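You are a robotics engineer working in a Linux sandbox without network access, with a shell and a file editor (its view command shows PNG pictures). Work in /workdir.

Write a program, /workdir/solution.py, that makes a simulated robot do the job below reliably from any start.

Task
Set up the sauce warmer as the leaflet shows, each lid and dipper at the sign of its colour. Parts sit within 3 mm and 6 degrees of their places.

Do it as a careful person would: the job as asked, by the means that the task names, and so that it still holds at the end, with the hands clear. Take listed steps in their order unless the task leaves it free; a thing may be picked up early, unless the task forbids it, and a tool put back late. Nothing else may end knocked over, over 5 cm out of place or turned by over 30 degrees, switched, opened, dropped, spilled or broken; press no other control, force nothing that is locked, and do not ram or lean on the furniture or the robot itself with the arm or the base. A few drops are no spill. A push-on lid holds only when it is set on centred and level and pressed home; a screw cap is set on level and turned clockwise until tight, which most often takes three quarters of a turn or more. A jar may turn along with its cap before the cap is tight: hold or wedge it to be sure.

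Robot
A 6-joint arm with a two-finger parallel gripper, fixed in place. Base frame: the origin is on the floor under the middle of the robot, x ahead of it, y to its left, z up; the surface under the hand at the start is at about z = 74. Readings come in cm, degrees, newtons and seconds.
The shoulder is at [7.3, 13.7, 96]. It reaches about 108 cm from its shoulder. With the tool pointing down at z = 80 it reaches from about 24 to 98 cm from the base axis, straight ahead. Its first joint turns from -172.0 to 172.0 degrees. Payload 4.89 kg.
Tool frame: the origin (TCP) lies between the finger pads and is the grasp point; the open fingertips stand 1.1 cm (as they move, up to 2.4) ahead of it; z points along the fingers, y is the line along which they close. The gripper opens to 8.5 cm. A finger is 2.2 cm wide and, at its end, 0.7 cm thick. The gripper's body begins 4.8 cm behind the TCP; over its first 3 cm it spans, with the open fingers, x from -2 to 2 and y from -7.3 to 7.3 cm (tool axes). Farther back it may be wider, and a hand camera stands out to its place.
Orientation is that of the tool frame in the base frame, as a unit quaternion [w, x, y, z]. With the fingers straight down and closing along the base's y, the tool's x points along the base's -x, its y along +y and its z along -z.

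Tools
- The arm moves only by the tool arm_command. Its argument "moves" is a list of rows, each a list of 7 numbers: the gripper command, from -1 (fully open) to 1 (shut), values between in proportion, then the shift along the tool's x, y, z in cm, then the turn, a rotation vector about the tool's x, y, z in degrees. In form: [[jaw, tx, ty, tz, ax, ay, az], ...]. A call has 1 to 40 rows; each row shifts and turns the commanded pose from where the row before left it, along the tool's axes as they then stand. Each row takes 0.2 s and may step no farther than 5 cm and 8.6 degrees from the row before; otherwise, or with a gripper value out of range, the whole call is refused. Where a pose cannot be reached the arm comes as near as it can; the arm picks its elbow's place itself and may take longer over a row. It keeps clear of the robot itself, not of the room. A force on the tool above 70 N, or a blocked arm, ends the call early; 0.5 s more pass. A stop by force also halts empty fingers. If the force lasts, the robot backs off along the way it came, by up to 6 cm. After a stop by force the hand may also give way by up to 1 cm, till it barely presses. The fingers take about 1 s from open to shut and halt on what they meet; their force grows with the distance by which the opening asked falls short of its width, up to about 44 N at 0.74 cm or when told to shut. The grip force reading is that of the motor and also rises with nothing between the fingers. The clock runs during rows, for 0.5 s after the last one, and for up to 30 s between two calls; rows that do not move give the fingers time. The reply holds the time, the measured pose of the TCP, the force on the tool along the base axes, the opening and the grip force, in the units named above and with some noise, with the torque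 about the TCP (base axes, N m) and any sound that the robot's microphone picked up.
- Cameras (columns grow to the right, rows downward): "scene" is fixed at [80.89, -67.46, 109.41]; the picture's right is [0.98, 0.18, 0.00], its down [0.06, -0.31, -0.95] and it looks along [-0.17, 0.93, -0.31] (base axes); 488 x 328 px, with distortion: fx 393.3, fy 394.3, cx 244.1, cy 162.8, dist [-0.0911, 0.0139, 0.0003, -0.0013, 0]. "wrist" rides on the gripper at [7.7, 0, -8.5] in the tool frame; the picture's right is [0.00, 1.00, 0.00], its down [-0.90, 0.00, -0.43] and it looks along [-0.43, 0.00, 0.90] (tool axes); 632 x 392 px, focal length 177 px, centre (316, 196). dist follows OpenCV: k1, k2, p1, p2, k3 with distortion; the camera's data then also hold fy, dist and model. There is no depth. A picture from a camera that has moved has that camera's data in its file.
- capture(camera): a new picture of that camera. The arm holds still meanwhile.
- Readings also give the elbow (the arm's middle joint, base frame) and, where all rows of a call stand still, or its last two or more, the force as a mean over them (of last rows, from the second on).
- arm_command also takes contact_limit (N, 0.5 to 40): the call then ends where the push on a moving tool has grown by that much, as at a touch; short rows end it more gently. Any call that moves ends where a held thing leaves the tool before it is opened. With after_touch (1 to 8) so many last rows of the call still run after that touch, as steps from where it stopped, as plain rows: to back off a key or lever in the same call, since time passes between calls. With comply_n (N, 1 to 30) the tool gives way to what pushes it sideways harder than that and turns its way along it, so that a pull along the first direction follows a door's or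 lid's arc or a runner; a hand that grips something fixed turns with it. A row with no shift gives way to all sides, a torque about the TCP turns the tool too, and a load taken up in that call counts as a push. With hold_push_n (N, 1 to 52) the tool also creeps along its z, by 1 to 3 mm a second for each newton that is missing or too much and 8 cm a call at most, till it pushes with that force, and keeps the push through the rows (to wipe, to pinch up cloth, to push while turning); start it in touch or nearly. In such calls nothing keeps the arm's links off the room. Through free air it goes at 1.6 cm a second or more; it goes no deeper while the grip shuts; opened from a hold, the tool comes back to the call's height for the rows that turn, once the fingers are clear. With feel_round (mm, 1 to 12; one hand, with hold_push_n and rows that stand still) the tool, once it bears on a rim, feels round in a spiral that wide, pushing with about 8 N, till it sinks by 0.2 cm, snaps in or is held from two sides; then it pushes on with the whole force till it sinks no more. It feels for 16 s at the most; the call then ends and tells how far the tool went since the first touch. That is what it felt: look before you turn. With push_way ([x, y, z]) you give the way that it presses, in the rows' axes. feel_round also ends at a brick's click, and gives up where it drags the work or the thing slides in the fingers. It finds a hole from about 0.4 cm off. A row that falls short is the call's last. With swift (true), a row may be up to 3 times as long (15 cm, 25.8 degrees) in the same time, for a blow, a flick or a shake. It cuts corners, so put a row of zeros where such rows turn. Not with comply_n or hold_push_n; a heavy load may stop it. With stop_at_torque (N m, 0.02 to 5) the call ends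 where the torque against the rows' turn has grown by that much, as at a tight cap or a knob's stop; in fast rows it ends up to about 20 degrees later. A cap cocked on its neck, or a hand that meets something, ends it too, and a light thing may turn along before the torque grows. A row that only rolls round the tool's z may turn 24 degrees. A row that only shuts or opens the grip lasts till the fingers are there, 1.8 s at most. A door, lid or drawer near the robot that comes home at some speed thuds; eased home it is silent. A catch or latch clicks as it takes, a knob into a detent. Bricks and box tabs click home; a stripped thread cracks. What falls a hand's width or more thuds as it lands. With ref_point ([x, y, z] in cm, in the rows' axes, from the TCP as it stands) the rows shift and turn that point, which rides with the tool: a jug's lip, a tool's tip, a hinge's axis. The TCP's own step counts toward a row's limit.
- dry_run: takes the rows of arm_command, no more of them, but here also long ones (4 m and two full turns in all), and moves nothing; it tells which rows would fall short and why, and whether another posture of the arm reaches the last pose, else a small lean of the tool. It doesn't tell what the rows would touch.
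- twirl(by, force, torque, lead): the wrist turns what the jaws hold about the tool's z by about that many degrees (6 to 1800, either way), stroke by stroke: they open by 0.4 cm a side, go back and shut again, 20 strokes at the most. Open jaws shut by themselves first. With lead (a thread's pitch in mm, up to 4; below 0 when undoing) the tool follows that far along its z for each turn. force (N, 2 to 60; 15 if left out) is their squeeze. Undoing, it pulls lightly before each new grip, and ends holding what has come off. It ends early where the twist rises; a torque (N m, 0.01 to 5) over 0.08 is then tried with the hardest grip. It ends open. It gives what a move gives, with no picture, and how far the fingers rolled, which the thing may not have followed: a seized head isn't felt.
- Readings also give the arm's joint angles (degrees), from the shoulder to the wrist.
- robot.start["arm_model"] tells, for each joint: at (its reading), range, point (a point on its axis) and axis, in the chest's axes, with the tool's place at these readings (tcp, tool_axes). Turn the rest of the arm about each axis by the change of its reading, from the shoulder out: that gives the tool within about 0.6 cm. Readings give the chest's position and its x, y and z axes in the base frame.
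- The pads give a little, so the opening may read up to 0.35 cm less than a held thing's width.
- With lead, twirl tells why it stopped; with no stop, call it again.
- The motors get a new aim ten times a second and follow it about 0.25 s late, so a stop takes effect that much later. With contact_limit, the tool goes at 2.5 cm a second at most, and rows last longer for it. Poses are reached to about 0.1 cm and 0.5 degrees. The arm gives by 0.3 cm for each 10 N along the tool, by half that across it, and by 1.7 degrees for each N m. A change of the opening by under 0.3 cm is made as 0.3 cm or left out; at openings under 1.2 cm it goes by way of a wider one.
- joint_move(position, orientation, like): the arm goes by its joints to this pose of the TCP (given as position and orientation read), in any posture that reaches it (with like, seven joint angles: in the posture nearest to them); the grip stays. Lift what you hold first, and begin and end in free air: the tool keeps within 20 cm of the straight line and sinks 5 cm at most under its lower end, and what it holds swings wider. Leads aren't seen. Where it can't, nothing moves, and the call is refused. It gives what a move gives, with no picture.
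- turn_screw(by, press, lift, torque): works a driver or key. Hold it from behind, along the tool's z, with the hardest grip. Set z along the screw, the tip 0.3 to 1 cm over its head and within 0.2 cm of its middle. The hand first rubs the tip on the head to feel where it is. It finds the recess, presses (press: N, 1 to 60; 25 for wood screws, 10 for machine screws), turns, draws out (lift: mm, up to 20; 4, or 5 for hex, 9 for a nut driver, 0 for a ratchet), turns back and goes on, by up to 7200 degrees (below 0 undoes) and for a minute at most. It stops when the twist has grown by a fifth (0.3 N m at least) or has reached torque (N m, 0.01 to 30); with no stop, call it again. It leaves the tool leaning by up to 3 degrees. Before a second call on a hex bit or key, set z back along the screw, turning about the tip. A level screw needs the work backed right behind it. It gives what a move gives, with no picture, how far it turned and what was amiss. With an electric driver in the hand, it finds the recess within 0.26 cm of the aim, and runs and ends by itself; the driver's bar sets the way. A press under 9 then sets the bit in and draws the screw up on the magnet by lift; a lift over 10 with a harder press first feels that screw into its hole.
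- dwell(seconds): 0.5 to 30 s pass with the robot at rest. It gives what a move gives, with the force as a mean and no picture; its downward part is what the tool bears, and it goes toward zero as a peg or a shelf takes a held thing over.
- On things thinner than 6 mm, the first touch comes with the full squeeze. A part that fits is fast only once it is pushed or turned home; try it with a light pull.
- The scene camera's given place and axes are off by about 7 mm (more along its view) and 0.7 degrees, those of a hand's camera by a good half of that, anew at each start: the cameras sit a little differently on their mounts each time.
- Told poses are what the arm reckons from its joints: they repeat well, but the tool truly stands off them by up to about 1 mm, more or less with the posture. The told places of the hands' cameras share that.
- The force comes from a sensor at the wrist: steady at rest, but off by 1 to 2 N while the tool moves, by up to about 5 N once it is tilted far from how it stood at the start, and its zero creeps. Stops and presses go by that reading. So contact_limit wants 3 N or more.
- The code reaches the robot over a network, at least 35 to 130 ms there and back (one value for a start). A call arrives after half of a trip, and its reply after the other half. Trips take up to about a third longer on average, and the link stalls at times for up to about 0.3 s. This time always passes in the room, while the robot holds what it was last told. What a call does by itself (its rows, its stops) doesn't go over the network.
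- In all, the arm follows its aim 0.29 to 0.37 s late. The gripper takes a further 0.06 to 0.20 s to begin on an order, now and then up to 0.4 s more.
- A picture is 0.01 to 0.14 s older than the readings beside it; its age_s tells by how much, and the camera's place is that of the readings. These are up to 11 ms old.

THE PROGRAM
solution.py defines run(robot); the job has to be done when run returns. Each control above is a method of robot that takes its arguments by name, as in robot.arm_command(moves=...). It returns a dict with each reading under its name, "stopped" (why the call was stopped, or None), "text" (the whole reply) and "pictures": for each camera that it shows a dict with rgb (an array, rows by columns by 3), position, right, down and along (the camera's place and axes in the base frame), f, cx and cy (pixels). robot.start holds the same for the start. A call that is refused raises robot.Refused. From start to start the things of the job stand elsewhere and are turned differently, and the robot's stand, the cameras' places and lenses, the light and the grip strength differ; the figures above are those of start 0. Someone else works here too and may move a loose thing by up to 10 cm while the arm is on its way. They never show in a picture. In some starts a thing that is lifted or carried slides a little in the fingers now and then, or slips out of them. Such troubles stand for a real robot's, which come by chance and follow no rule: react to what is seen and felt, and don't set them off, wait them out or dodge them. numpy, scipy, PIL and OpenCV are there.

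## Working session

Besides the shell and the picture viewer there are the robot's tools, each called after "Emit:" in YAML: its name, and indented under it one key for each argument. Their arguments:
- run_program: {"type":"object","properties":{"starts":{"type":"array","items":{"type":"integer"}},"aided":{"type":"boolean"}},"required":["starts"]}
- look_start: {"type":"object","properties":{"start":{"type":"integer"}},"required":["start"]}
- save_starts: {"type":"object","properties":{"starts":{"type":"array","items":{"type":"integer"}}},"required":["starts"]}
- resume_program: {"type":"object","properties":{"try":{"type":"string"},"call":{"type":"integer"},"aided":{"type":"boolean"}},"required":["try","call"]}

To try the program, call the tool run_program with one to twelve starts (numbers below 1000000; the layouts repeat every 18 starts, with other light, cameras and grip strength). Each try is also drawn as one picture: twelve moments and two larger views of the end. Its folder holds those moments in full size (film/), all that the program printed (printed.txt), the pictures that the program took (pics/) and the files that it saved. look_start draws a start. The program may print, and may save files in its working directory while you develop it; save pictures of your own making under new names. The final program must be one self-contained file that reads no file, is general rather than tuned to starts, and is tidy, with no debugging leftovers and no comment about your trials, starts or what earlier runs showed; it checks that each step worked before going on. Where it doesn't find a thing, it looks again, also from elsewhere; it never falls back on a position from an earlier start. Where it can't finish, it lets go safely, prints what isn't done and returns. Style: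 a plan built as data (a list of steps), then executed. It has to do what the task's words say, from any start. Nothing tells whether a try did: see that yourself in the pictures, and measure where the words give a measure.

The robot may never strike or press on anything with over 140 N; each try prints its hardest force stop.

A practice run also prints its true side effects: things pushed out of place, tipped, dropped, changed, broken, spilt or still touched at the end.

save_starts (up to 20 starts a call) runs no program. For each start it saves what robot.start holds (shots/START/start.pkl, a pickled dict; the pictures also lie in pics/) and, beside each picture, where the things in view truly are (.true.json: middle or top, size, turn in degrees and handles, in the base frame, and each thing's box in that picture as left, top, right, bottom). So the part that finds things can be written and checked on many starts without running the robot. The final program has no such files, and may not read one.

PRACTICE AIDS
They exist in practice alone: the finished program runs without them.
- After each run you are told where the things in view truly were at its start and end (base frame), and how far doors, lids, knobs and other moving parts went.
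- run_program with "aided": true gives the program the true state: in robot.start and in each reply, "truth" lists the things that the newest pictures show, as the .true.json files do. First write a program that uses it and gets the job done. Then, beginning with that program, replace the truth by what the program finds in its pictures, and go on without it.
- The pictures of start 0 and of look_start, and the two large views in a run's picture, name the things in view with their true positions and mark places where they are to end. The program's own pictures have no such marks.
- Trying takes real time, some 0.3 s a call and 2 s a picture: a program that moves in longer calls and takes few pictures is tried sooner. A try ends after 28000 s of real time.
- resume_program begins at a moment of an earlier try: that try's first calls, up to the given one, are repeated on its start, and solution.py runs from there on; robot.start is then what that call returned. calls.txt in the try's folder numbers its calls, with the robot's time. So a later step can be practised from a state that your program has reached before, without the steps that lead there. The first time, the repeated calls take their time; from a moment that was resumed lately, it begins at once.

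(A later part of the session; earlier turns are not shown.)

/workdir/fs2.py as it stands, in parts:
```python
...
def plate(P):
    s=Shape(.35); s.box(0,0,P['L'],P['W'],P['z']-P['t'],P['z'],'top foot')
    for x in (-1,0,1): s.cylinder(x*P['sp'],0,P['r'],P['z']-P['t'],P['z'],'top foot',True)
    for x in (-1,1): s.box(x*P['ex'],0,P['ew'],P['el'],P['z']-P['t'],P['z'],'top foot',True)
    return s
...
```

Emit:
run_program:
  starts: [118,119,120,121,122,123,124,125,126,127,128,134]

```text
start 118: the program ran to its end; ended at 1313 s after 645 calls; force stops 0; side effects: none; picture: runs/069_start118/film.png
truly, at the start (base frame, cm): warmer base middle [45.5, -23.5, 77.0], turned -90.0 degrees; warming candle middle [31.7, -23.4, 76.1], turned -169.0 degrees; sauce pot middle [26.4, 17.0, 77.6], turned 127.0 degrees; yellow knob lid middle [42.3, -64.2, 76.6], turned 163.0 degrees; yellow dipper middle [55.9, -48.6, 82.0], turned 25.0 degrees; yellow dhal sign middle [26.5, -52.5, 77.2], turned -90.0 degrees; warming candle middle [20.9, -7.3, 75.8], turned 125.0 degrees; sauce pot middle [39.5, 17.0, 77.6], turned 51.0 degrees; green knob lid middle [56.7, -58.8, 76.5], turned -164.0 degrees; green dipper middle [36.3, -50.0, 82.0], turned 51.0 degrees; green chutney sign middle [32.0, -52.5, 77.2], turned -90.0 degrees; warming candle middle [30.9, -13.3, 76.1], turned -96.0 degrees; sauce pot middle [52.8, 19.1, 77.6], turned 100.0 degrees; red knob lid middle [22.3, -63.3, 76.6], turned 150.0 degrees; red dipper middle [45.4, -52.5, 82.0], turned -90.0 degrees; red sambal sign middle [26.5, -43.5, 77.2], turned -90.0 degrees
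truly, at the end (base frame, cm): warmer base middle [45.5, -23.5, 77.0], turned -90.0 degrees; warming candle middle [44.5, -14.4, 77.9], turned -93.0 degrees; sauce pot middle [44.5, -32.6, 83.0], turned 55.0 degrees; yellow knob lid middle [44.4, -14.5, 86.6], turned -166.0 degrees; yellow dipper middle [52.1, -14.6, 83.8], turned -91.0 degrees; yellow dhal sign middle [37.7, -14.5, 79.0], turned 90.0 degrees; warming candle middle [44.5, -32.5, 77.9], turned 171.0 degrees; sauce pot middle [44.6, -23.5, 83.0], turned 7.0 degrees; green knob lid middle [44.7, -23.4, 86.6], turned -164.0 degrees; green dipper middle [52.0, -23.5, 83.8], turned -88.0 degrees; green chutney sign middle [37.7, -23.6, 79.0], turned -90.0 degrees; warming candle middle [44.6, -23.5, 77.9], turned -82.0 degrees; sauce pot middle [44.4, -14.5, 83.0], turned 71.0 degrees; red knob lid middle [44.5, -32.6, 86.6], turned 180.0 degrees; red dipper middle [52.2, -32.5, 83.8], turned -89.0 degrees; red sambal sign middle [37.7, -32.6, 79.0], turned 91.0 degrees
left candle: it slipped out of the fingers
middle pot: not where it was: pot
green dipper: it has slid far in the fingers
the warmer is set up

start 119: the program ran to its end; ended at 911 s after 467 calls; force stops 0; side effects: none; picture: runs/069_start119/film.png
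truly, at the start (base frame, cm): warmer base middle [58.5, 18.6, 77.0], turned -44.0 degrees; warming candle middle [34.1, 16.6, 76.1], turned 169.0 degrees; sauce pot middle [18.1, 32.8, 77.6], turned -44.0 degrees; yellow knob lid middle [81.7, -13.1, 76.6], turned -44.0 degrees; yellow dipper middle [84.2, 3.4, 82.0], turned -44.0 degrees; yellow dhal sign middle [66.0, -15.3, 77.2], turned -44.0 degrees; warming candle middle [38.7, 10.9, 76.1], turned 34.0 degrees; sauce pot middle [27.8, 42.2, 77.6], turned 10.0 degrees; green knob lid middle [92.4, -1.5, 76.6], turned 125.0 degrees; green dipper middle [74.1, -6.9, 82.0], turned -44.0 degrees; green chutney sign middle [69.8, -11.3, 77.2], turned -44.0 degrees; warming candle middle [53.5, -11.1, 75.7], turned -42.0 degrees; sauce pot middle [32.7, 57.0, 77.3], turned -76.0 degrees; red knob lid middle [77.6, -26.0, 76.4], turned -69.0 degrees; red dipper middle [79.0, -0.9, 82.0], turned 54.0 degrees; red sambal sign middle [59.6, -9.0, 77.2], turned -44.0 degrees
truly, at the end (base frame, cm): warmer base middle [58.5, 18.6, 77.0], turned -44.0 degrees; warming candle middle [51.4, 24.2, 77.9], turned 169.0 degrees; sauce pot middle [51.4, 24.3, 83.0], turned -128.0 degrees; yellow knob lid middle [51.4, 24.3, 86.6], turned -15.0 degrees; yellow dipper middle [56.6, 29.5, 83.8], turned -43.0 degrees; yellow dhal sign middle [46.6, 19.3, 79.0], turned 136.0 degrees; warming candle middle [57.9, 17.8, 77.9], turned 49.0 degrees; sauce pot middle [64.2, 11.6, 83.0], turned -37.0 degrees; green knob lid middle [57.9, 18.0, 86.6], turned 140.0 degrees; green dipper middle [63.1, 23.3, 83.8], turned -44.0 degrees; green chutney sign middle [53.1, 13.0, 79.0], turned -44.0 degrees; warming candle middle [64.3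, 11.6, 77.9], turned -12.0 degrees; sauce pot middle [57.8, 18.0, 83.0], turned -123.0 degrees; red knob lid middle [64.3, 11.6, 86.6], turned -38.0 degrees; red dipper middle [69.5, 17.1, 83.8], turned -45.0 degrees; red sambal sign middle [59.5, 6.7, 79.0], turned -44.0 degrees
left pot: the arm was stopped on its way: stopped in row 8: the held thing left the tool; the commanded pose is now the measured one
the warmer is set up

start 120: the program ran to its end; ended at 946 s after 481 calls; force stops 0; side effects: none; picture: runs/069_start120/film.png
truly, at the start (base frame, cm): warmer base middle [57.3, 34.9, 77.0], turned -44.0 degrees; warming candle middle [33.5, 23.5, 75.7], turned -166.0 degrees; sauce pot middle [15.9, 48.5, 77.6], turned 70.0 degrees; yellow knob lid middle [80.5, 3.2, 76.6], turned -44.0 degrees; yellow dipper middle [81.2, 22.7, 82.0], turned 58.0 degrees; yellow dhal sign middle [64.8, 1.1, 77.2], turned -44.0 degrees; warming candle middle [36.8, 33.2, 76.1], turned 112.0 degrees; sauce pot middle [24.9, 57.3, 77.6], turned -44.0 degrees; green knob lid middle [90.4, 9.1, 76.6], turned -49.0 degrees; green dipper middle [72.9, 9.4, 82.0], turned -44.0 degrees; green chutney sign middle [68.6, 5.0, 77.2], turned -44.0 degrees; warming candle middle [50.3, 9.4, 76.1], turned 43.0 degrees; sauce pot middle [33.0, 67.3, 77.6], turned 62.0 degrees; red knob lid middle [71.4, -7.9, 76.6], turned -99.0 degrees; red dipper middle [77.9, 14.6, 82.0], turned -44.0 degrees; red sambal sign middle [58.3, 7.4, 77.2], turned -44.0 degrees
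truly, at the end (base frame, cm): warmer base middle [57.2, 34.9, 77.0], turned -45.0 degrees; warming candle middle [62.9, 27.9, 77.9], turned -159.0 degrees; sauce pot middle [56.5, 34.1, 83.0], turned 39.0 degrees; yellow knob lid middle [50.2, 40.4, 86.6], turned -15.0 degrees; yellow dipper middle [55.4, 46.0, 83.8], turned -46.0 degrees; yellow dhal sign middle [45.3, 35.7, 79.0], turned 136.0 degrees; warming candle middle [50.1, 40.5, 77.9], turned 96.0 degrees; sauce pot middle [62.9, 27.8, 83.0], turned -81.0 degrees; green knob lid middle [56.5, 34.1, 86.6], turned -19.0 degrees; green dipper middle [61.8, 39.6, 83.8], turned -45.0 degrees; green chutney sign middle [51.7, 29.3, 79.0], turned -45.0 degrees; warming candle middle [56.5, 34.3, 77.9], turned 72.0 degrees; sauce pot middle [50.1, 40.4, 83.0], turned 58.0 degrees; red knob lid middle [62.9, 27.8, 86.6], turned -69.0 degrees; red dipper middle [68.2, 33.3, 83.8], turned -45.0 degrees; red sambal sign middle [58.1, 23.1, 79.0], turned -45.0 degrees
the warmer is set up

start 121: the program ran to its end; ended at 964 s after 510 calls; force stops 0; side effects: none; picture: runs/069_start121/film.png
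truly, at the start (base frame, cm): warmer base middle [59.4, 19.1, 77.0], turned -45.0 degrees; warming candle middle [36.6, 15.0, 76.1], turned 172.0 degrees; sauce pot middle [14.5, 34.4, 77.6], turned 98.0 degrees; yellow knob lid middle [82.2, -12.9, 76.6], turned -45.0 degrees; yellow dipper middle [87.2, 3.7, 82.0], turned -157.0 degrees; yellow dhal sign middle [66.5, -14.8, 77.2], turned -45.0 degrees; warming candle middle [61.9, -18.7, 75.7], turned -63.0 degrees; sauce pot middle [21.8, 43.1, 77.6], turned 136.0 degrees; green knob lid middle [94.5, -7.3, 76.6], turned 173.0 degrees; green dipper middle [74.7, -6.6, 82.0], turned -45.0 degrees; green chutney sign middle [70.4, -11.0, 77.2], turned -45.0 degrees; warming candle middle [42.1, 5.8, 76.1], turned 32.0 degrees; sauce pot middle [33.4, 53.0, 77.6], turned -61.0 degrees; red knob lid middle [74.1, -21.1, 76.6], turned -45.0 degrees; red dipper middle [79.4, 2.9, 82.0], turned 125.0 degrees; red sambal sign middle [60.1, -8.5, 77.2], turned -45.0 degrees
truly, at the end (base frame, cm): warmer base middle [59.4, 19.1, 77.0], turned -45.0 degrees; warming candle middle [58.7, 18.4, 77.9], turned 172.0 degrees; sauce pot middle [58.6, 18.3, 83.0], turned 50.0 degrees; yellow knob lid middle [52.2, 24.6, 86.6], turned -19.0 degrees; yellow dipper middle [57.6, 30.2, 83.8], turned -45.0 degrees; yellow dhal sign middle [47.5, 19.9, 79.0], turned 135.0 degrees; sauce pot middle [52.2, 24.7, 83.0], turned 115.0 degrees; green knob lid middle [58.6, 18.3, 86.6], turned -172.0 degrees; green dipper middle [64.1, 23.7, 83.8], turned -45.0 degrees; green chutney sign middle [53.9, 13.6, 79.0], turned -45.0 degrees; warming candle middle [52.3, 24.7, 77.9], turned 63.0 degrees; sauce pot middle [65.0, 12.0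, 83.0], turned -90.0 degrees; red knob lid middle [65.0, 11.9, 86.6], turned -26.0 degrees; red dipper middle [70.4, 17.4, 83.8], turned -45.0 degrees; red sambal sign middle [60.2, 7.2, 79.0], turned -45.0 degrees; end panel middle [48.8, 28.3, 81.4], turned -45.0 degrees
yellow lid: it slipped out of the fingers
red lid: the fingers did not close on it as they should
the warmer is set up

start 122: the program ran to its end; ended at 840 s after 447 calls; force stops 0; side effects: none; picture: runs/069_start122/film.png
truly, at the start (base frame, cm): warmer base middle [70.5, 23.0, 77.0], turned 139.0 degrees; warming candle middle [56.2, 16.2, 76.1], turned -132.0 degrees; sauce pot middle [32.3, 34.9, 77.6], turned -46.0 degrees; yellow knob lid middle [94.4, -13.2, 76.6], turned -46.0 degrees; yellow dipper middle [99.3, 4.8, 82.0], turned -149.0 degrees; yellow dhal sign middle [78.5, -14.8, 77.2], turned -46.0 degrees; warming candle middle [55.2, 1.3, 75.7], turned 67.0 degrees; sauce pot middle [39.0, 42.9, 77.6], turned 147.0 degrees; green knob lid middle [108.5, -4.9, 76.6], turned -105.0 degrees; green dipper middle [87.0, -6.7, 82.0], turned -46.0 degrees; green chutney sign middle [82.5, -11.0, 77.2], turned -46.0 degrees; warming candle middle [69.7, -0.1, 76.1], turned 114.0 degrees; sauce pot middle [48.6, 52.3, 77.6], turned -38.0 degrees; red knob lid middle [86.0, -21.1, 76.6], turned -46.0 degrees; red dipper middle [92.2, -1.7, 82.0], turned -46.0 degrees; red sambal sign middle [72.3, -8.3, 77.2], turned -46.0 degrees
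truly, at the end (base frame, cm): warmer base middle [70.5, 23.0, 77.0], turned 139.0 degrees; warming candle middle [78.0, 17.8, 77.9], turned -141.0 degrees; sauce pot middle [77.9, 17.9, 83.0], turned -53.0 degrees; yellow knob lid middle [78.0, 17.8, 86.6], turned -26.0 degrees; yellow dipper middle [73.1, 12.2, 83.8], turned 139.0 degrees; yellow dhal sign middle [82.4, 23.0, 79.0], turned -41.0 degrees; warming candle middle [64.3, 29.5, 77.9], turned 101.0 degrees; sauce pot middle [71.2, 23.8, 83.0], turned 112.0 degrees; green knob lid middle [71.1, 23.8, 86.6], turned -77.0 degrees; green dipper middle [66.2, 17.9, 83.8], turned 139.0 degrees; green chutney sign middle [75.6, 28.9, 79.0], turned -41.0 degrees; warming candle middle [71.2, 23.7, 77.9], turned 135.0 degrees; sauce pot middle [64.3, 29.6, 83.0], turned -62.0 degrees; red knob lid middle [64.3, 29.6, 86.6], turned -11.0 degrees; red dipper middle [59.5, 23.9, 83.8], turned 139.0 degrees; red sambal sign middle [68.8, 34.8, 79.0], turned -41.0 degrees
the warmer is set up

start 123: the program ran to its end; ended at 1101 s after 588 calls; force stops 0; side effects: none; picture: runs/069_start123/film.png
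truly, at the start (base frame, cm): warmer base middle [57.2, 21.7, 77.0], turned -44.0 degrees; warming candle middle [34.4, 14.5, 76.1], turned 137.0 degrees; sauce pot middle [13.0, 38.0, 77.6], turned -94.0 degrees; yellow knob lid middle [80.4, -10.0, 76.6], turned -44.0 degrees; yellow dipper middle [82.8, 6.5, 82.0], turned -44.0 degrees; yellow dhal sign middle [64.6, -12.1, 77.2], turned -44.0 degrees; warming candle middle [35.5, 23.2, 76.1], turned -147.0 degrees; sauce pot middle [20.1, 48.8, 77.3], turned 43.0 degrees; green knob lid middle [91.7, 1.6, 76.6], turned -134.0 degrees; green dipper middle [72.8, -3.8, 82.0], turned -44.0 degrees; green chutney sign middle [68.5, -8.2, 77.2], turned -44.0 degrees; warming candle middle [47.9, 6.6, 76.1], turned -51.0 degrees; sauce pot middle [30.1, 55.6, 77.6], turned 55.0 degrees; red knob lid middle [72.3, -18.3, 76.6], turned -44.0 degrees; red dipper middle [77.8, 1.4, 82.0], turned -44.0 degrees; red sambal sign middle [58.2, -5.8, 77.2], turned -44.0 degrees
truly, at the end (base frame, cm): warmer base middle [57.2, 21.7, 77.0], turned -44.0 degrees; warming candle middle [56.4, 20.9, 77.9], turned 138.0 degrees; sauce pot middle [56.5, 21.1, 83.0], turned -151.0 degrees; yellow knob lid middle [50.1, 27.3, 86.6], turned 1.0 degrees; yellow dipper middle [55.2, 32.6, 83.8], turned -44.0 degrees; yellow dhal sign middle [45.3, 22.5, 79.0], turned -44.0 degrees; warming candle middle [63.0, 14.7, 77.9], turned -164.0 degrees; sauce pot middle [62.9, 14.7, 83.0], turned -25.0 degrees; green knob lid middle [56.5, 21.0, 86.6], turned -118.0 degrees; green dipper middle [61.7, 26.4, 83.8], turned -45.0 degrees; green chutney sign middle [51.8, 16.1, 79.0], turned -44.0 degrees; warming candle middle [50.0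, 27.2, 77.9], turned -36.0 degrees; sauce pot middle [50.0, 27.3, 83.0], turned -25.0 degrees; red knob lid middle [62.9, 14.7, 86.6], turned -14.0 degrees; red dipper middle [68.1, 20.1, 83.8], turned -44.0 degrees; red sambal sign middle [58.2, 9.8, 79.0], turned -44.0 degrees
top plate: it slipped out of the fingers
the warmer is set up

start 124: the program ran to its end; ended at 1016 s after 516 calls; force stops 0; side effects: none; picture: runs/069_start124/film.png
truly, at the start (base frame, cm): warmer base middle [38.5, 45.5, 77.0], turned 0.0 degrees; warming candle middle [42.2, 31.1, 76.1], turned 174.0 degrees; sauce pot middle [-5.3, 22.2, 77.6], turned -47.0 degrees; yellow knob lid middle [83.1, 38.7, 76.5], turned -134.0 degrees; yellow dipper middle [69.0, 55.0, 82.0], turned 76.0 degrees; yellow dhal sign middle [67.5, 26.5, 77.2], turned 0.0 degrees; warming candle middle [23.2, 28.4, 76.1], turned -18.0 degrees; sauce pot middle [-0.3, 39.0, 77.6], turned 0.0 degrees; green knob lid middle [79.5, 52.4, 76.6], turned 69.0 degrees; green dipper middle [67.5, 38.1, 82.0], turned 0.0 degrees; green chutney sign middle [67.5, 32.0, 77.2], turned 0.0 degrees; warming candle middle [41.7, 20.5, 75.7], turned -137.0 degrees; sauce pot middle [1.1, 50.9, 77.6], turned -86.0 degrees; red knob lid middle [82.1, 22.1, 76.6], turned 159.0 degrees; red dipper middle [63.6, 45.9, 82.0], turned -140.0 degrees; red sambal sign middle [58.5, 26.5, 77.2], turned 0.0 degrees
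truly, at the end (base frame, cm): warmer base middle [38.5, 45.5, 77.0], turned 0.0 degrees; warming candle middle [38.6, 44.5, 77.9], turned -171.0 degrees; sauce pot middle [47.6, 44.6, 83.0], turned -110.0 degrees; yellow knob lid middle [29.6, 44.6, 86.6], turned 119.0 degrees; yellow dipper middle [29.5, 52.0, 83.8], turned 0.0 degrees; yellow dhal sign middle [29.5, 37.7, 79.0], turned 1.0 degrees; warming candle middle [29.6, 44.5, 77.9], turned -18.0 degrees; sauce pot middle [29.6, 44.6, 83.0], turned -26.0 degrees; green knob lid middle [38.6, 44.6, 86.6], turned 84.0 degrees; green dipper middle [38.5, 52.1, 83.8], turned 0.0 degrees; green chutney sign middle [38.6, 37.7, 79.0], turned 0.0 degrees; warming candle middle [47.4, 44.5, 77.9], turned -106.0 degrees; sauce pot middle [38.6, 44.5, 83.0], turned -137.0 degrees; red knob lid middle [47.6, 44.6, 86.6], turned -171.0 degrees; red dipper middle [47.6, 52.0, 83.8], turned -1.0 degrees; red sambal sign middle [47.5, 37.7, 79.0], turned 0.0 degrees
top plate: it slipped out of the fingers
the warmer is set up

start 125: the program ran to its end; ended at 1045 s after 539 calls; force stops 0; side effects: none; picture: runs/069_start125/film.png
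truly, at the start (base frame, cm): warmer base middle [59.2, 30.0, 77.0], turned -56.0 degrees; warming candle middle [36.7, 24.4, 76.1], turned 12.0 degrees; sauce pot middle [13.1, 47.6, 77.6], turned 145.0 degrees; yellow knob lid middle [88.4, -1.8, 76.3], turned 174.0 degrees; yellow dipper middle [93.6, 28.9, 75.1], turned 125.0 degrees; yellow dhal sign middle [66.5, -0.7, 77.2], turned -45.0 degrees; warming candle middle [41.2, 18.6, 76.1], turned -161.0 degrees; sauce pot middle [25.2, 63.8, 77.2], turned -20.0 degrees; green knob lid middle [95.1, 13.8, 76.4], turned -171.0 degrees; green dipper middle [72.5, 6.9, 82.0], turned 18.0 degrees; green chutney sign middle [70.4, 3.2, 77.2], turned -45.0 degrees; warming candle middle [47.6, 12.8, 76.1], turned -146.0 degrees; sauce pot middle [35.2, 73.1, 77.3], turned -9.0 degrees; red knob lid middle [77.1, -10.5, 76.6], turned 124.0 degrees; red dipper middle [79.8, 14.3, 82.0], turned 65.0 degrees; red sambal sign middle [60.1, 5.7, 77.2], turned -45.0 degrees
truly, at the end (base frame, cm): warmer base middle [59.2, 30.1, 77.0], turned -56.0 degrees; warming candle middle [53.4, 36.9, 77.9], turned 1.0 degrees; sauce pot middle [53.4, 37.2, 83.0], turned 113.0 degrees; yellow knob lid middle [53.3, 37.0, 86.7], turned -149.0 degrees; yellow dipper middle [59.7, 41.2, 83.8], turned -56.0 degrees; yellow dhal sign middle [47.7, 33.2, 79.0], turned 124.0 degrees; warming candle middle [58.3, 29.4, 77.9], turned -158.0 degrees; sauce pot middle [58.3, 29.7, 83.0], turned -73.0 degrees; green knob lid middle [58.4, 29.7, 86.6], turned -165.0 degrees; green dipper middle [64.5, 33.7, 83.8], turned -56.0 degrees; green chutney sign middle [52.7, 25.7, 79.0], turned -56.0 degrees; sauce pot middle [63.5, 22.2,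 83.0], turned -24.0 degrees; red knob lid middle [63.5, 22.2, 86.6], turned 143.0 degrees; red dipper middle [69.7, 26.2, 83.8], turned -55.0 degrees; red sambal sign middle [57.7, 18.2, 79.0], turned -56.0 degrees; end panel middle [66.2, 17.9, 81.4], turned -56.0 degrees
the warmer is set up

start 126: the program ran to its end; ended at 966 s after 454 calls; force stops 0; side effects: none; picture: runs/069_start126/film.png
truly, at the start (base frame, cm): warmer base middle [50.9, 28.7, 77.0], turned 133.0 degrees; warming candle middle [40.5, 18.7, 76.1], turned -144.0 degrees; sauce pot middle [11.4, 48.7, 77.4], turned -52.0 degrees; yellow knob lid middle [82.7, -7.3, 76.3], turned -119.0 degrees; yellow dipper middle [92.0, 22.6, 75.9], turned -57.0 degrees; yellow dhal sign middle [62.8, -4.5, 77.2], turned -45.0 degrees; warming candle middle [56.8, -7.0, 75.7], turned -17.0 degrees; sauce pot middle [23.3, 52.1, 77.6], turned -45.0 degrees; green knob lid middle [91.2, 1.4, 76.3], turned 138.0 degrees; green dipper middle [70.9, 1.8, 82.0], turned -121.0 degrees; green chutney sign middle [66.7, -0.5, 77.2], turned -45.0 degrees; warming candle middle [42.3, 7.5, 75.7], turned 159.0 degrees; sauce pot middle [28.1, 61.9, 77.6], turned -147.0 degrees; red knob lid middle [72.8, -17.4, 76.3], turned 79.0 degrees; red dipper middle [77.2, 8.2, 82.0], turned 53.0 degrees; red sambal sign middle [56.4, 1.9, 77.2], turned -45.0 degrees
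truly, at the end (base frame, cm): warmer base middle [50.9, 28.7, 77.0], turned 133.0 degrees; warming candle middle [57.8, 22.7, 77.9], turned -146.0 degrees; sauce pot middle [45.4, 35.9, 83.0], turned -94.0 degrees; yellow knob lid middle [57.7, 22.8, 86.6], turned -91.0 degrees; yellow dipper middle [52.3, 17.5, 83.8], turned 133.0 degrees; yellow dhal sign middle [62.7, 27.4, 79.0], turned 133.0 degrees; warming candle middle [51.6, 29.3, 77.9], turned 41.0 degrees; sauce pot middle [57.7, 22.8, 83.0], turned -63.0 degrees; green knob lid middle [51.6, 29.3, 86.6], turned -146.0 degrees; green dipper middle [46.1, 24.1, 83.8], turned 133.0 degrees; green chutney sign middle [56.6, 34.0, 79.0], turned -47.0 degrees; warming candle middle [45.5, 35.9, 77.9], turned -172.0 degrees; sauce pot middle [51.6, 29.3, 83.0], turned 169.0 degrees; red knob lid middle [45.4, 35.9, 86.6], turned 137.0 degrees; red dipper middle [39.9, 30.9, 83.8], turned 133.0 degrees; red sambal sign middle [50.5, 40.6, 79.0], turned -48.0 degrees
the warmer is set up

start 127: the program ran to its end; ended at 1026 s after 488 calls; force stops 0; side effects: none; picture: runs/069_start127/film.png
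truly, at the start (base frame, cm): warmer base middle [45.5, -23.5, 77.0], turned -90.0 degrees; warming candle middle [32.9, -21.4, 76.1], turned 179.0 degrees; sauce pot middle [27.0, 17.4, 77.6], turned 14.0 degrees; yellow knob lid middle [39.9, -65.7, 76.6], turned 138.0 degrees; yellow dipper middle [64.0, -53.0, 75.9], turned -90.0 degrees; yellow dhal sign middle [26.5, -52.5, 77.2], turned -90.0 degrees; warming candle middle [20.5, -7.5, 75.7], turned -27.0 degrees; sauce pot middle [38.4, 19.7, 77.6], turned -81.0 degrees; green knob lid middle [52.8, -65.7, 76.6], turned 45.0 degrees; green dipper middle [38.7, -49.5, 82.0], turned -7.0 degrees; green chutney sign middle [32.0, -52.5, 77.2], turned -90.0 degrees; warming candle middle [22.7, -35.2, 76.1], turned -115.0 degrees; sauce pot middle [54.9, 22.3, 77.2], turned 48.0 degrees; red knob lid middle [26.3, -68.9, 76.3], turned -72.0 degrees; red dipper middle [45.4, -52.5, 82.0], turned -90.0 degrees; red sambal sign middle [26.5, -43.5, 77.2], turned -90.0 degrees
truly, at the end (base frame, cm): warmer base middle [45.5, -23.5, 77.0], turned -90.0 degrees; warming candle middle [44.4, -14.4, 77.9], turned -132.0 degrees; sauce pot middle [44.5, -32.5, 83.0], turned -32.0 degrees; yellow knob lid middle [44.5, -14.4, 86.6], turned 166.0 degrees; yellow dipper middle [52.0, -14.5, 83.8], turned -90.0 degrees; yellow dhal sign middle [37.7, -14.5, 79.0], turned 90.0 degrees; warming candle middle [44.5, -32.5, 77.9], turned 0.0 degrees; sauce pot middle [44.5, -14.5, 83.0], turned -126.0 degrees; green knob lid middle [44.4, -23.5, 86.6], turned 60.0 degrees; green dipper middle [52.1, -23.5, 83.8], turned -90.0 degrees; green chutney sign middle [37.7, -23.5, 79.0], turned -90.0 degrees; warming candle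 middle [44.6, -23.4, 77.9], turned -82.0 degrees; sauce pot middle [44.4, -23.5, 83.0], turned -21.0 degrees; red knob lid middle [44.5, -32.5, 86.6], turned -42.0 degrees; red dipper middle [52.1, -32.4, 83.8], turned -90.0 degrees; red sambal sign middle [37.7, -32.5, 79.0], turned 90.0 degrees
the warmer is set up

start 128: the program ran to its end; ended at 818 s after 415 calls; force stops 0; side effects: none; picture: runs/069_start128/film.png
truly, at the start (base frame, cm): warmer base middle [61.6, 30.1, 77.0], turned -55.0 degrees; warming candle middle [44.1, 26.1, 76.1], turned -144.0 degrees; sauce pot middle [17.0, 44.3, 77.6], turned 23.0 degrees; yellow knob lid middle [85.8, -2.3, 76.6], turned -45.0 degrees; yellow dipper middle [89.4, 13.2, 82.0], turned 146.0 degrees; yellow dhal sign middle [70.0, -4.2, 77.2], turned -45.0 degrees; warming candle middle [46.1, 11.5, 75.7], turned 106.0 degrees; sauce pot middle [23.2, 55.0, 77.2], turned -45.0 degrees; green knob lid middle [97.2, 3.1, 76.6], turned -104.0 degrees; green dipper middle [79.8, 2.6, 82.0], turned -151.0 degrees; green chutney sign middle [73.9, -0.4, 77.2], turned -45.0 degrees; warming candle middle [65.6, -8.3, 75.7], turned 162.0 degrees; sauce pot middle [42.2, 62.6, 77.6], turned -166.0 degrees; red knob lid middle [79.3, -15.6, 76.6], turned 62.0 degrees; red dipper middle [80.2, 10.8, 82.0], turned -137.0 degrees; red sambal sign middle [63.6, 2.1, 77.2], turned -45.0 degrees
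truly, at the end (base frame, cm): warmer base middle [61.6, 30.1, 77.0], turned -55.0 degrees; sauce pot middle [55.9, 37.0, 83.0], turned -46.0 degrees; yellow knob lid middle [55.9, 37.0, 86.6], turned -10.0 degrees; yellow dipper middle [61.9, 41.2, 83.8], turned -56.0 degrees; yellow dhal sign middle [50.1, 33.1, 79.0], turned -55.0 degrees; sauce pot middle [66.0, 22.2, 83.0], turned -96.0 degrees; green knob lid middle [60.8, 29.6, 86.6], turned -84.0 degrees; green dipper middle [67.0, 33.8, 83.8], turned -55.0 degrees; green chutney sign middle [55.2, 25.6, 79.0], turned -55.0 degrees; sauce pot middle [60.7, 29.6, 83.0], turned 158.0 degrees; red knob lid middle [66.0, 22.2, 86.6], turned 97.0 degrees; red dipper middle [72.1, 26.5, 83.8], turned -56.0 degrees; red sambal sign middle [60.3, 18.3, 79.0], turned -55.0 degrees; end panel middle [52.9, 41.1, 81.4], turned -55.0 degrees; end panel middle [68.8, 18.0, 81.4], turned -55.0 degrees; pot rack middle [60.8, 29.6, 85.0], turned -55.0 degrees
the warmer is set up

start 134: the program ran to its end; ended at 839 s after 436 calls; force stops 0; side effects: none; picture: runs/069_start134/film.png
truly, at the start (base frame, cm): warmer base middle [50.8, 26.3, 77.0], turned -45.0 degrees; warming candle middle [48.5, 6.2, 76.1], turned -160.0 degrees; sauce pot middle [10.5, 40.7, 77.6], turned -45.0 degrees; yellow knob lid middle [78.4, -10.1, 76.3], turned 175.0 degrees; yellow dipper middle [76.4, 11.0, 82.0], turned -45.0 degrees; yellow dhal sign middle [58.2, -7.5, 77.2], turned -45.0 degrees; warming candle middle [44.8, 12.9, 76.1], turned -80.0 degrees; sauce pot middle [19.3, 51.1, 77.6], turned -44.0 degrees; green knob lid middle [89.5, 5.1, 76.3], turned -63.0 degrees; green dipper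 middle [66.3, 0.8, 82.0], turned -45.0 degrees; green chutney sign middle [62.0, -3.6, 77.2], turned -45.0 degrees; warming candle middle [37.8, 21.1, 76.1], turned -49.0 degrees; sauce pot middle [25.2, 58.9, 77.6], turned -48.0 degrees; red knob lid middle [66.4, -16.8, 76.6], turned -122.0 degrees; red dipper middle [71.4, 5.9, 82.0], turned -45.0 degrees; red sambal sign middle [51.7, -1.2, 77.2], turned -45.0 degrees
truly, at the end (base frame, cm): warmer base middle [50.8, 26.3, 77.0], turned -45.0 degrees; warming candle middle [43.7, 31.9, 77.9], turned -144.0 degrees; sauce pot middle [43.7, 31.9, 83.0], turned -71.0 degrees; yellow knob lid middle [43.7, 31.9, 86.6], turned -142.0 degrees; yellow dipper middle [48.9, 37.3, 83.8], turned -44.0 degrees; yellow dhal sign middle [38.9, 27.1, 79.0], turned -44.0 degrees; warming candle middle [50.1, 25.6, 77.9], turned -65.0 degrees; sauce pot middle [50.2, 25.8, 83.0], turned -74.0 degrees; green knob lid middle [50.2, 25.8, 86.6], turned -48.0 degrees; green dipper middle [55.4, 31.1, 83.8], turned -44.0 degrees; green chutney sign middle [45.3, 20.8, 79.0], turned -44.0 degrees; warming candle middle [56.6, 19.3, 77.9], turned -18.0 degrees; sauce pot middle [56.5, 19.3, 83.0], turned -71.0 degrees; red knob lid middle [56.5, 19.3, 86.6], turned -77.0 degrees; red dipper middle [61.8, 24.6, 83.8], turned -44.0 degrees; red sambal sign middle [51.7, 14.5, 79.0], turned -45.0 degrees
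the warmer is set up
```

```bash
cd /workdir
cat t88.py; head -2 e056.txt; cmp solution.py solution_069.py && cmp solution.py runs/069_start134/solution.py && echo same
cat > e069.txt <<'E'
118|45.5 -23.5 -90|44.4 -14.5 44.7 -23.4 44.5 -32.6|52.1 -14.6 -91 52.0 -23.5 -88 52.2 -32.5 -89|37.7 -14.5 90 37.7 -23.6 -90 37.7 -32.6 91|44.5 -32.6 44.6 -23.5 44.4 -14.5|44.5 -14.4 44.5 -32.5 44.6 -23.5
119|58.5 18.6 -44|51.4 24.3 57.9 18.0 64.3 11.6|56.6 29.5 -43 63.1 23.3 -44 69.5 17.1 -45|46.6 19.3 136 53.1 13.0 -44 59.5 6.7 -44|51.4 24.3 64.2 11.6 57.8 18.0|51.4 24.2 57.9 17.8 64.3 11.6
120|57.2 34.9 -45|50.2 40.4 56.5 34.1 62.9 27.8|55.4 46.0 -46 61.8 39.6 -45 68.2 33.3 -45|45.3 35.7 136 51.7 29.3 -45 58.1 23.1 -45|56.5 34.1 62.9 27.8 50.1 40.4|62.9 27.9 50.1 40.5 56.5 34.3
121|59.4 19.1 -45|52.2 24.6 58.6 18.3 65.0 11.9|57.6 30.2 -45 64.1 23.7 -45 70.4 17.4 -45|47.5 19.9 135 53.9 13.6 -45 60.2 7.2 -45|58.6 18.3 52.2 24.7 65.0 12.0|58.7 18.4 52.3 24.7
122|70.5 23.0 139|78.0 17.8 71.1 23.8 64.3 29.6|73.1 12.2 139 66.2 17.9 139 59.5 23.9 139|82.4 23.0 -41 75.6 28.9 -41 68.8 34.8 -41|77.9 17.9 71.2 23.8 64.3 29.6|78.0 17.8 64.3 29.5 71.2 23.7
123|57.2 21.7 -44|50.1 27.3 56.5 21.0 62.9 14.7|55.2 32.6 -44 61.7 26.4 -45 68.1 20.1 -44|45.3 22.5 -44 51.8 16.1 -44 58.2 9.8 -44|56.5 21.1 62.9 14.7 50.0 27.3|56.4 20.9 63.0 14.7 50.0 27.2
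124|38.5 45.5 0|29.6 44.6 38.6 44.6 47.6 44.6|29.5 52.0 0 38.5 52.1 0 47.6 52.0 -1|29.5 37.7 1 38.6 37.7 0 47.5 37.7 0|47.6 44.6 29.6 44.6 38.6 44.5|38.6 44.5 29.6 44.5 47.4 44.5
125|59.2 30.1 -56|53.3 37.0 58.4 29.7 63.5 22.2|59.7 41.2 -56 64.5 33.7 -56 69.7 26.2 -55|47.7 33.2 124 52.7 25.7 -56 57.7 18.2 -56|53.4 37.2 58.3 29.7 63.5 22.2|53.4 36.9 58.3 29.4
126|50.9 28.7 133|57.7 22.8 51.6 29.3 45.4 35.9|52.3 17.5 133 46.1 24.1 133 39.9 30.9 133|62.7 27.4 133 56.6 34.0 -47 50.5 40.6 -48|45.4 35.9 57.7 22.8 51.6 29.3|57.8 22.7 51.6 29.3 45.5 35.9
127|45.5 -23.5 -90|44.5 -14.4 44.4 -23.5 44.5 -32.5|52.0 -14.5 -90 52.1 -23.5 -90 52.1 -32.4 -90|37.7 -14.5 90 37.7 -23.5 -90 37.7 -32.5 90|44.5 -32.5 44.5 -14.5 44.4 -23.5|44.4 -14.4 44.5 -32.5 44.6 -23.4
128|61.6 30.1 -55|55.9 37.0 60.8 29.6 66.0 22.2|61.9 41.2 -56 67.0 33.8 -55 72.1 26.5 -56|50.1 33.1 -55 55.2 25.6 -55 60.3 18.3 -55|55.9 37.0 66.0 22.2 60.7 29.6|
134|50.8 26.3 -45|43.7 31.9 50.2 25.8 56.5 19.3|48.9 37.3 -44 55.4 31.1 -44 61.8 24.6 -44|38.9 27.1 -44 45.3 20.8 -44 51.7 14.5 -45|43.7 31.9 50.2 25.8 56.5 19.3|43.7 31.9 50.1 25.6 56.6 19.3
E
python3 t88.py e069.txt
```

```text
# errors of true end positions in the base's frame. rows: start, base x y yaw, then x y of: 3 lids, 3 dippers(+yaw), 3 signs(+yaw) (yellow, green, red), pots, candles
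import numpy as np,sys
from scipy.optimize import least_squares
for row in open(sys.argv[1]):
    s,b,l,d,g,p,c=[np.array(x.split(),float) for x in row.split('|')]
    l,d,g,p,c=l.reshape(3,2),d.reshape(3,3),g.reshape(3,3),p.reshape(-1,2),c.reshape(-1,2)
    def loc(P,a): a=np.radians(a); return (P-b[:2])@np.array([[np.cos(a),-np.sin(a)],[np.sin(a),np.cos(a)]])
    X=np.array([-9,0,9]); N=lambda y:np.c_[X,[y]*3]
    a=min(b[2]+np.linspace(-.5,.5,21),key=lambda a:((loc(g[:,:2],a)-N(-7.84))**2).sum()+((loc(d[:,:2],a)-N(6.55))**2).sum())
    def near(P): Q=loc(P,a); return max([np.linalg.norm(q-N(-1),axis=1).min() for q in Q],default=np.nan)
    e=lambda P,y:np.linalg.norm(loc(P,a)-N(y),axis=1).max()
    print(int(s[0]),f'lid {e(l,-1):.2f} dipper {e(d[:,:2],6.55):.2f} sign {e(g[:,:2],-7.84):.2f} pot {near(p):.2f} candle({len(c)}) {near(c):.2f} lid-pot {max(np.linalg.norm(p-q,axis=1).min() for q in l):.2f}',
      f'yaw dipper {abs((d[:,2]-b[2]+180)%360-180).max():.0f} sign {abs((g[:,2]-b[2]+90)%180-90).max():.0f}')
53|59.2 30.0 -56|53.5 37.0 58.3 29.5 63.3 22.0|59.6 41.1 -56 64.6 33.7 -56 69.7 26.2 -56|47.7 33.1 123 52.7 25.7 -56 57.7 18.2 -56|53.5 37.0 58.4 29.5 63.3 22.0|63.3 22.0 58.4 29.5 53.4 36.9
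54|50.9 28.7 133|57.7 22.6 51.7 29.3 45.4 36.0|52.3 17.6 133 46.1 24.3 132 40.1 30.8 133|62.8 27.3 133 56.6 34.0 -47 50.5 40.6 -47|45.5 35.9 57.7 22.6 51.7 29.3|57.7 22.7 51.7 29.4 45.5 35.9
same
118 lid 0.22 dipper 0.14 sign 0.09 pot 0.10 candle(3) 0.11 lid-pot 0.14 yaw dipper 2 sign 1
119 lid 0.17 dipper 0.07 sign 0.07 pot 0.17 candle(3) 0.13 lid-pot 0.10 yaw dipper 1 sign 0
120 lid 0.15 dipper 0.12 sign 0.10 pot 0.11 candle(3) 0.11 lid-pot 0.10 yaw dipper 1 sign 1
121 lid 0.20 dipper 0.12 sign 0.06 pot 0.13 candle(2) 0.06 lid-pot 0.10 yaw dipper 0 sign 0
122 lid 0.09 dipper 0.14 sign 0.08 pot 0.08 candle(3) 0.13 lid-pot 0.14 yaw dipper 0 sign 0
123 lid 0.07 dipper 0.13 sign 0.15 pot 0.12 candle(3) 0.13 lid-pot 0.10 yaw dipper 1 sign 0
124 lid 0.14 dipper 0.11 sign 0.11 pot 0.14 candle(3) 0.10 lid-pot 0.10 yaw dipper 1 sign 1
125 lid 0.19 dipper 0.15 sign 0.06 pot 0.19 candle(2) 0.16 lid-pot 0.22 yaw dipper 1 sign 0
126 lid 0.12 dipper 0.16 sign 0.09 pot 0.12 candle(3) 0.10 lid-pot 0.00 yaw dipper 0 sign 1
127 lid 0.11 dipper 0.09 sign 0.07 pot 0.10 candle(3) 0.14 lid-pot 0.10 yaw dipper 0 sign 0
128 lid 0.26 dipper 0.07 sign 0.09 pot 0.26 candle(0) nan lid-pot 0.10 yaw dipper 1 sign 0
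134 lid 0.24 dipper 0.14 sign 0.10 pot 0.24 candle(3) 0.10 lid-pot 0.00 yaw dipper 1 sign 1
```

```bash
cd /workdir && python3 - <<'E'
import glob,cv2,numpy as np
ims=[]
for d in sorted(glob.glob('runs/069_start*')):
    f=sorted((f for f in glob.glob(d+'/pics/*_wrist.png')),key=lambda f:int(f.split('/')[-1].split('_')[0]))[-4]
    im=(255*(cv2.imread(f)/255.)**.8).astype(np.uint8)[20:270,150:482]
    im=cv2.resize(im,None,fx=1.2,fy=1.2,interpolation=cv2.INTER_CUBIC); cv2.putText(im,d[-3:],(3,16),0,.6,(0,255,255),2); ims.append(im)
cv2.imwrite('v/end069.png',np.vstack([np.hstack(ims[i:i+4]) for i in range(0,12,4)]))
E
```

```text
(no output)
```

View /workdir/v/end069.png

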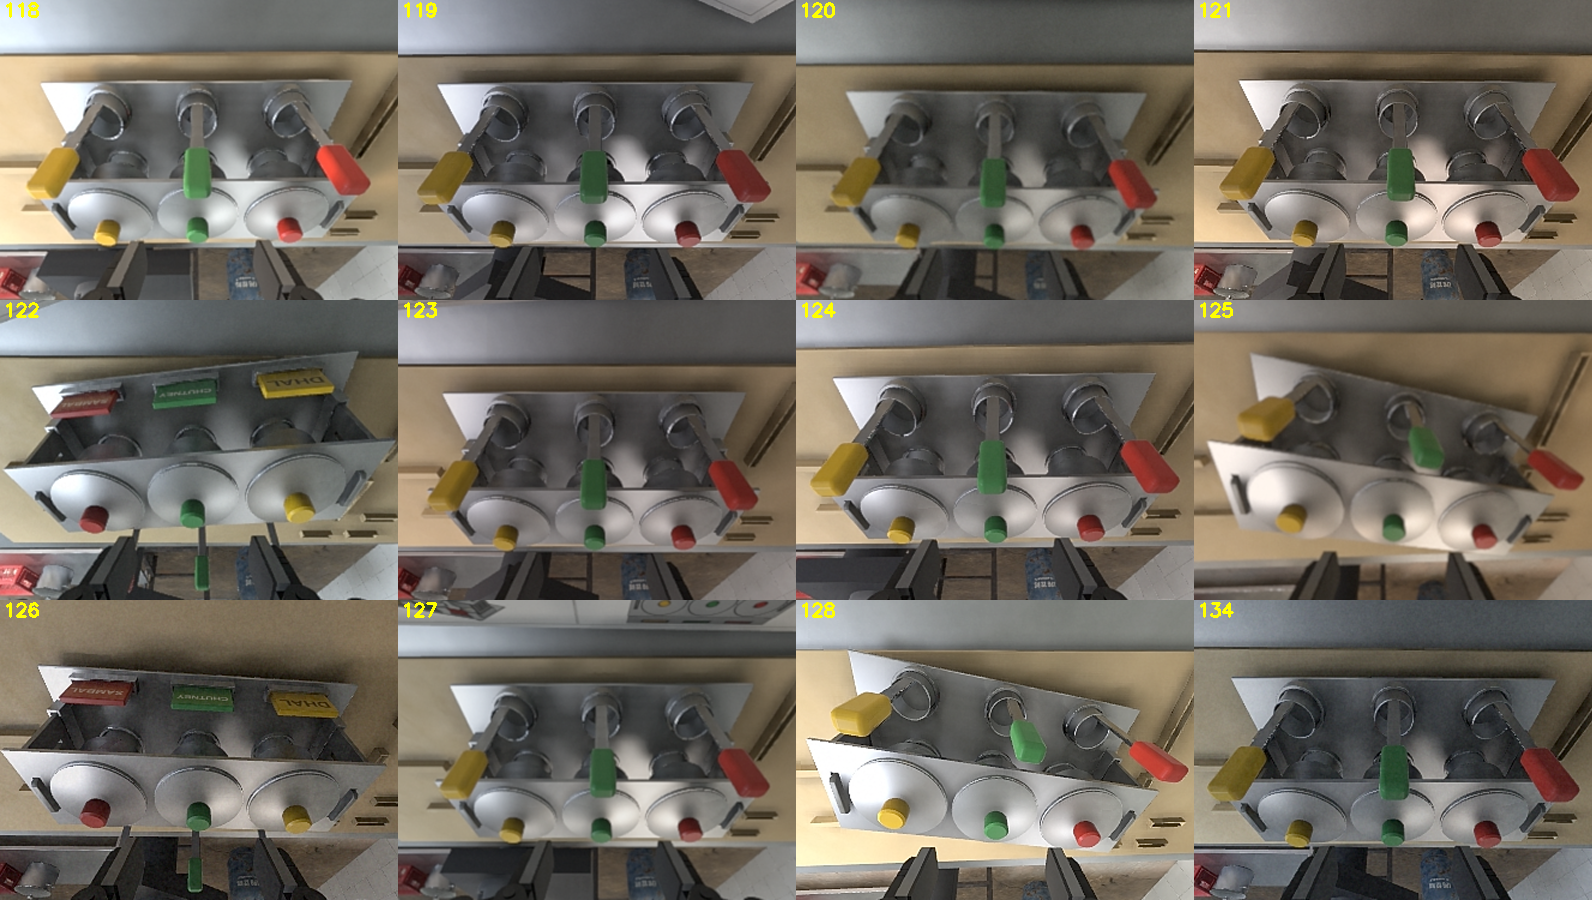

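```bash
cd /workdir && wc -l solution.py && (cmp solution.py solution_069.py && echo "identical to tested version") ; python3 -m py_compile solution.py && echo compiles; echo '--- file access / truth / debug:'; grep -nE "open\(|imwrite|imread|pickle|np\.load|np\.save|truth|inject|resume|DEBUG|TODO" solution.py; echo '--- imports:'; grep -nE "^(import|from) " solution.py; echo '--- head:'; sed -n 1,40p solution.py
```

```text
2381 solution.py
identical to tested version
compiles
--- file access / truth / debug:
--- imports:
10:import collections
11:import contextlib
12:import dataclasses
13:import functools
14:import itertools
15:from dataclasses import dataclass
17:import cv2
18:import numpy as np
19:from scipy import ndimage
20:from scipy.spatial.transform import Rotation
--- head:
"""Sets up the sauce warmer as its leaflet shows.

Every part is found by fitting a model of its edges to pictures of the hand camera. A grasp is
chosen that is clear of all other things both where the part lies and where it goes. The part is
looked at again in the hand, lowered into its seat by touch, and checked there.

Units are cm, degrees and newtons. A pose is a 4 x 4 matrix, in the robot's base frame unless
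its name or comment says otherwise.
"""
import collections
import contextlib
import dataclasses
import functools
import itertools
from dataclasses import dataclass

import cv2
import numpy as np
from scipy import ndimage
from scipy.spatial.transform import Rotation


# ---------------------------------------------------------------------------------- geometry

X, Y, Z = np.eye(3)


def shift(*offset):
    pose = np.eye(4)
    pose[:3, 3] = np.ravel(offset)
    return pose


def spin(vector):
    """The turn about a vector by its length in degrees."""
    pose = np.eye(4)
    pose[:3, :3] = cv2.Rodrigues(np.radians(np.asarray(vector, float)))[0]
    return pose
```

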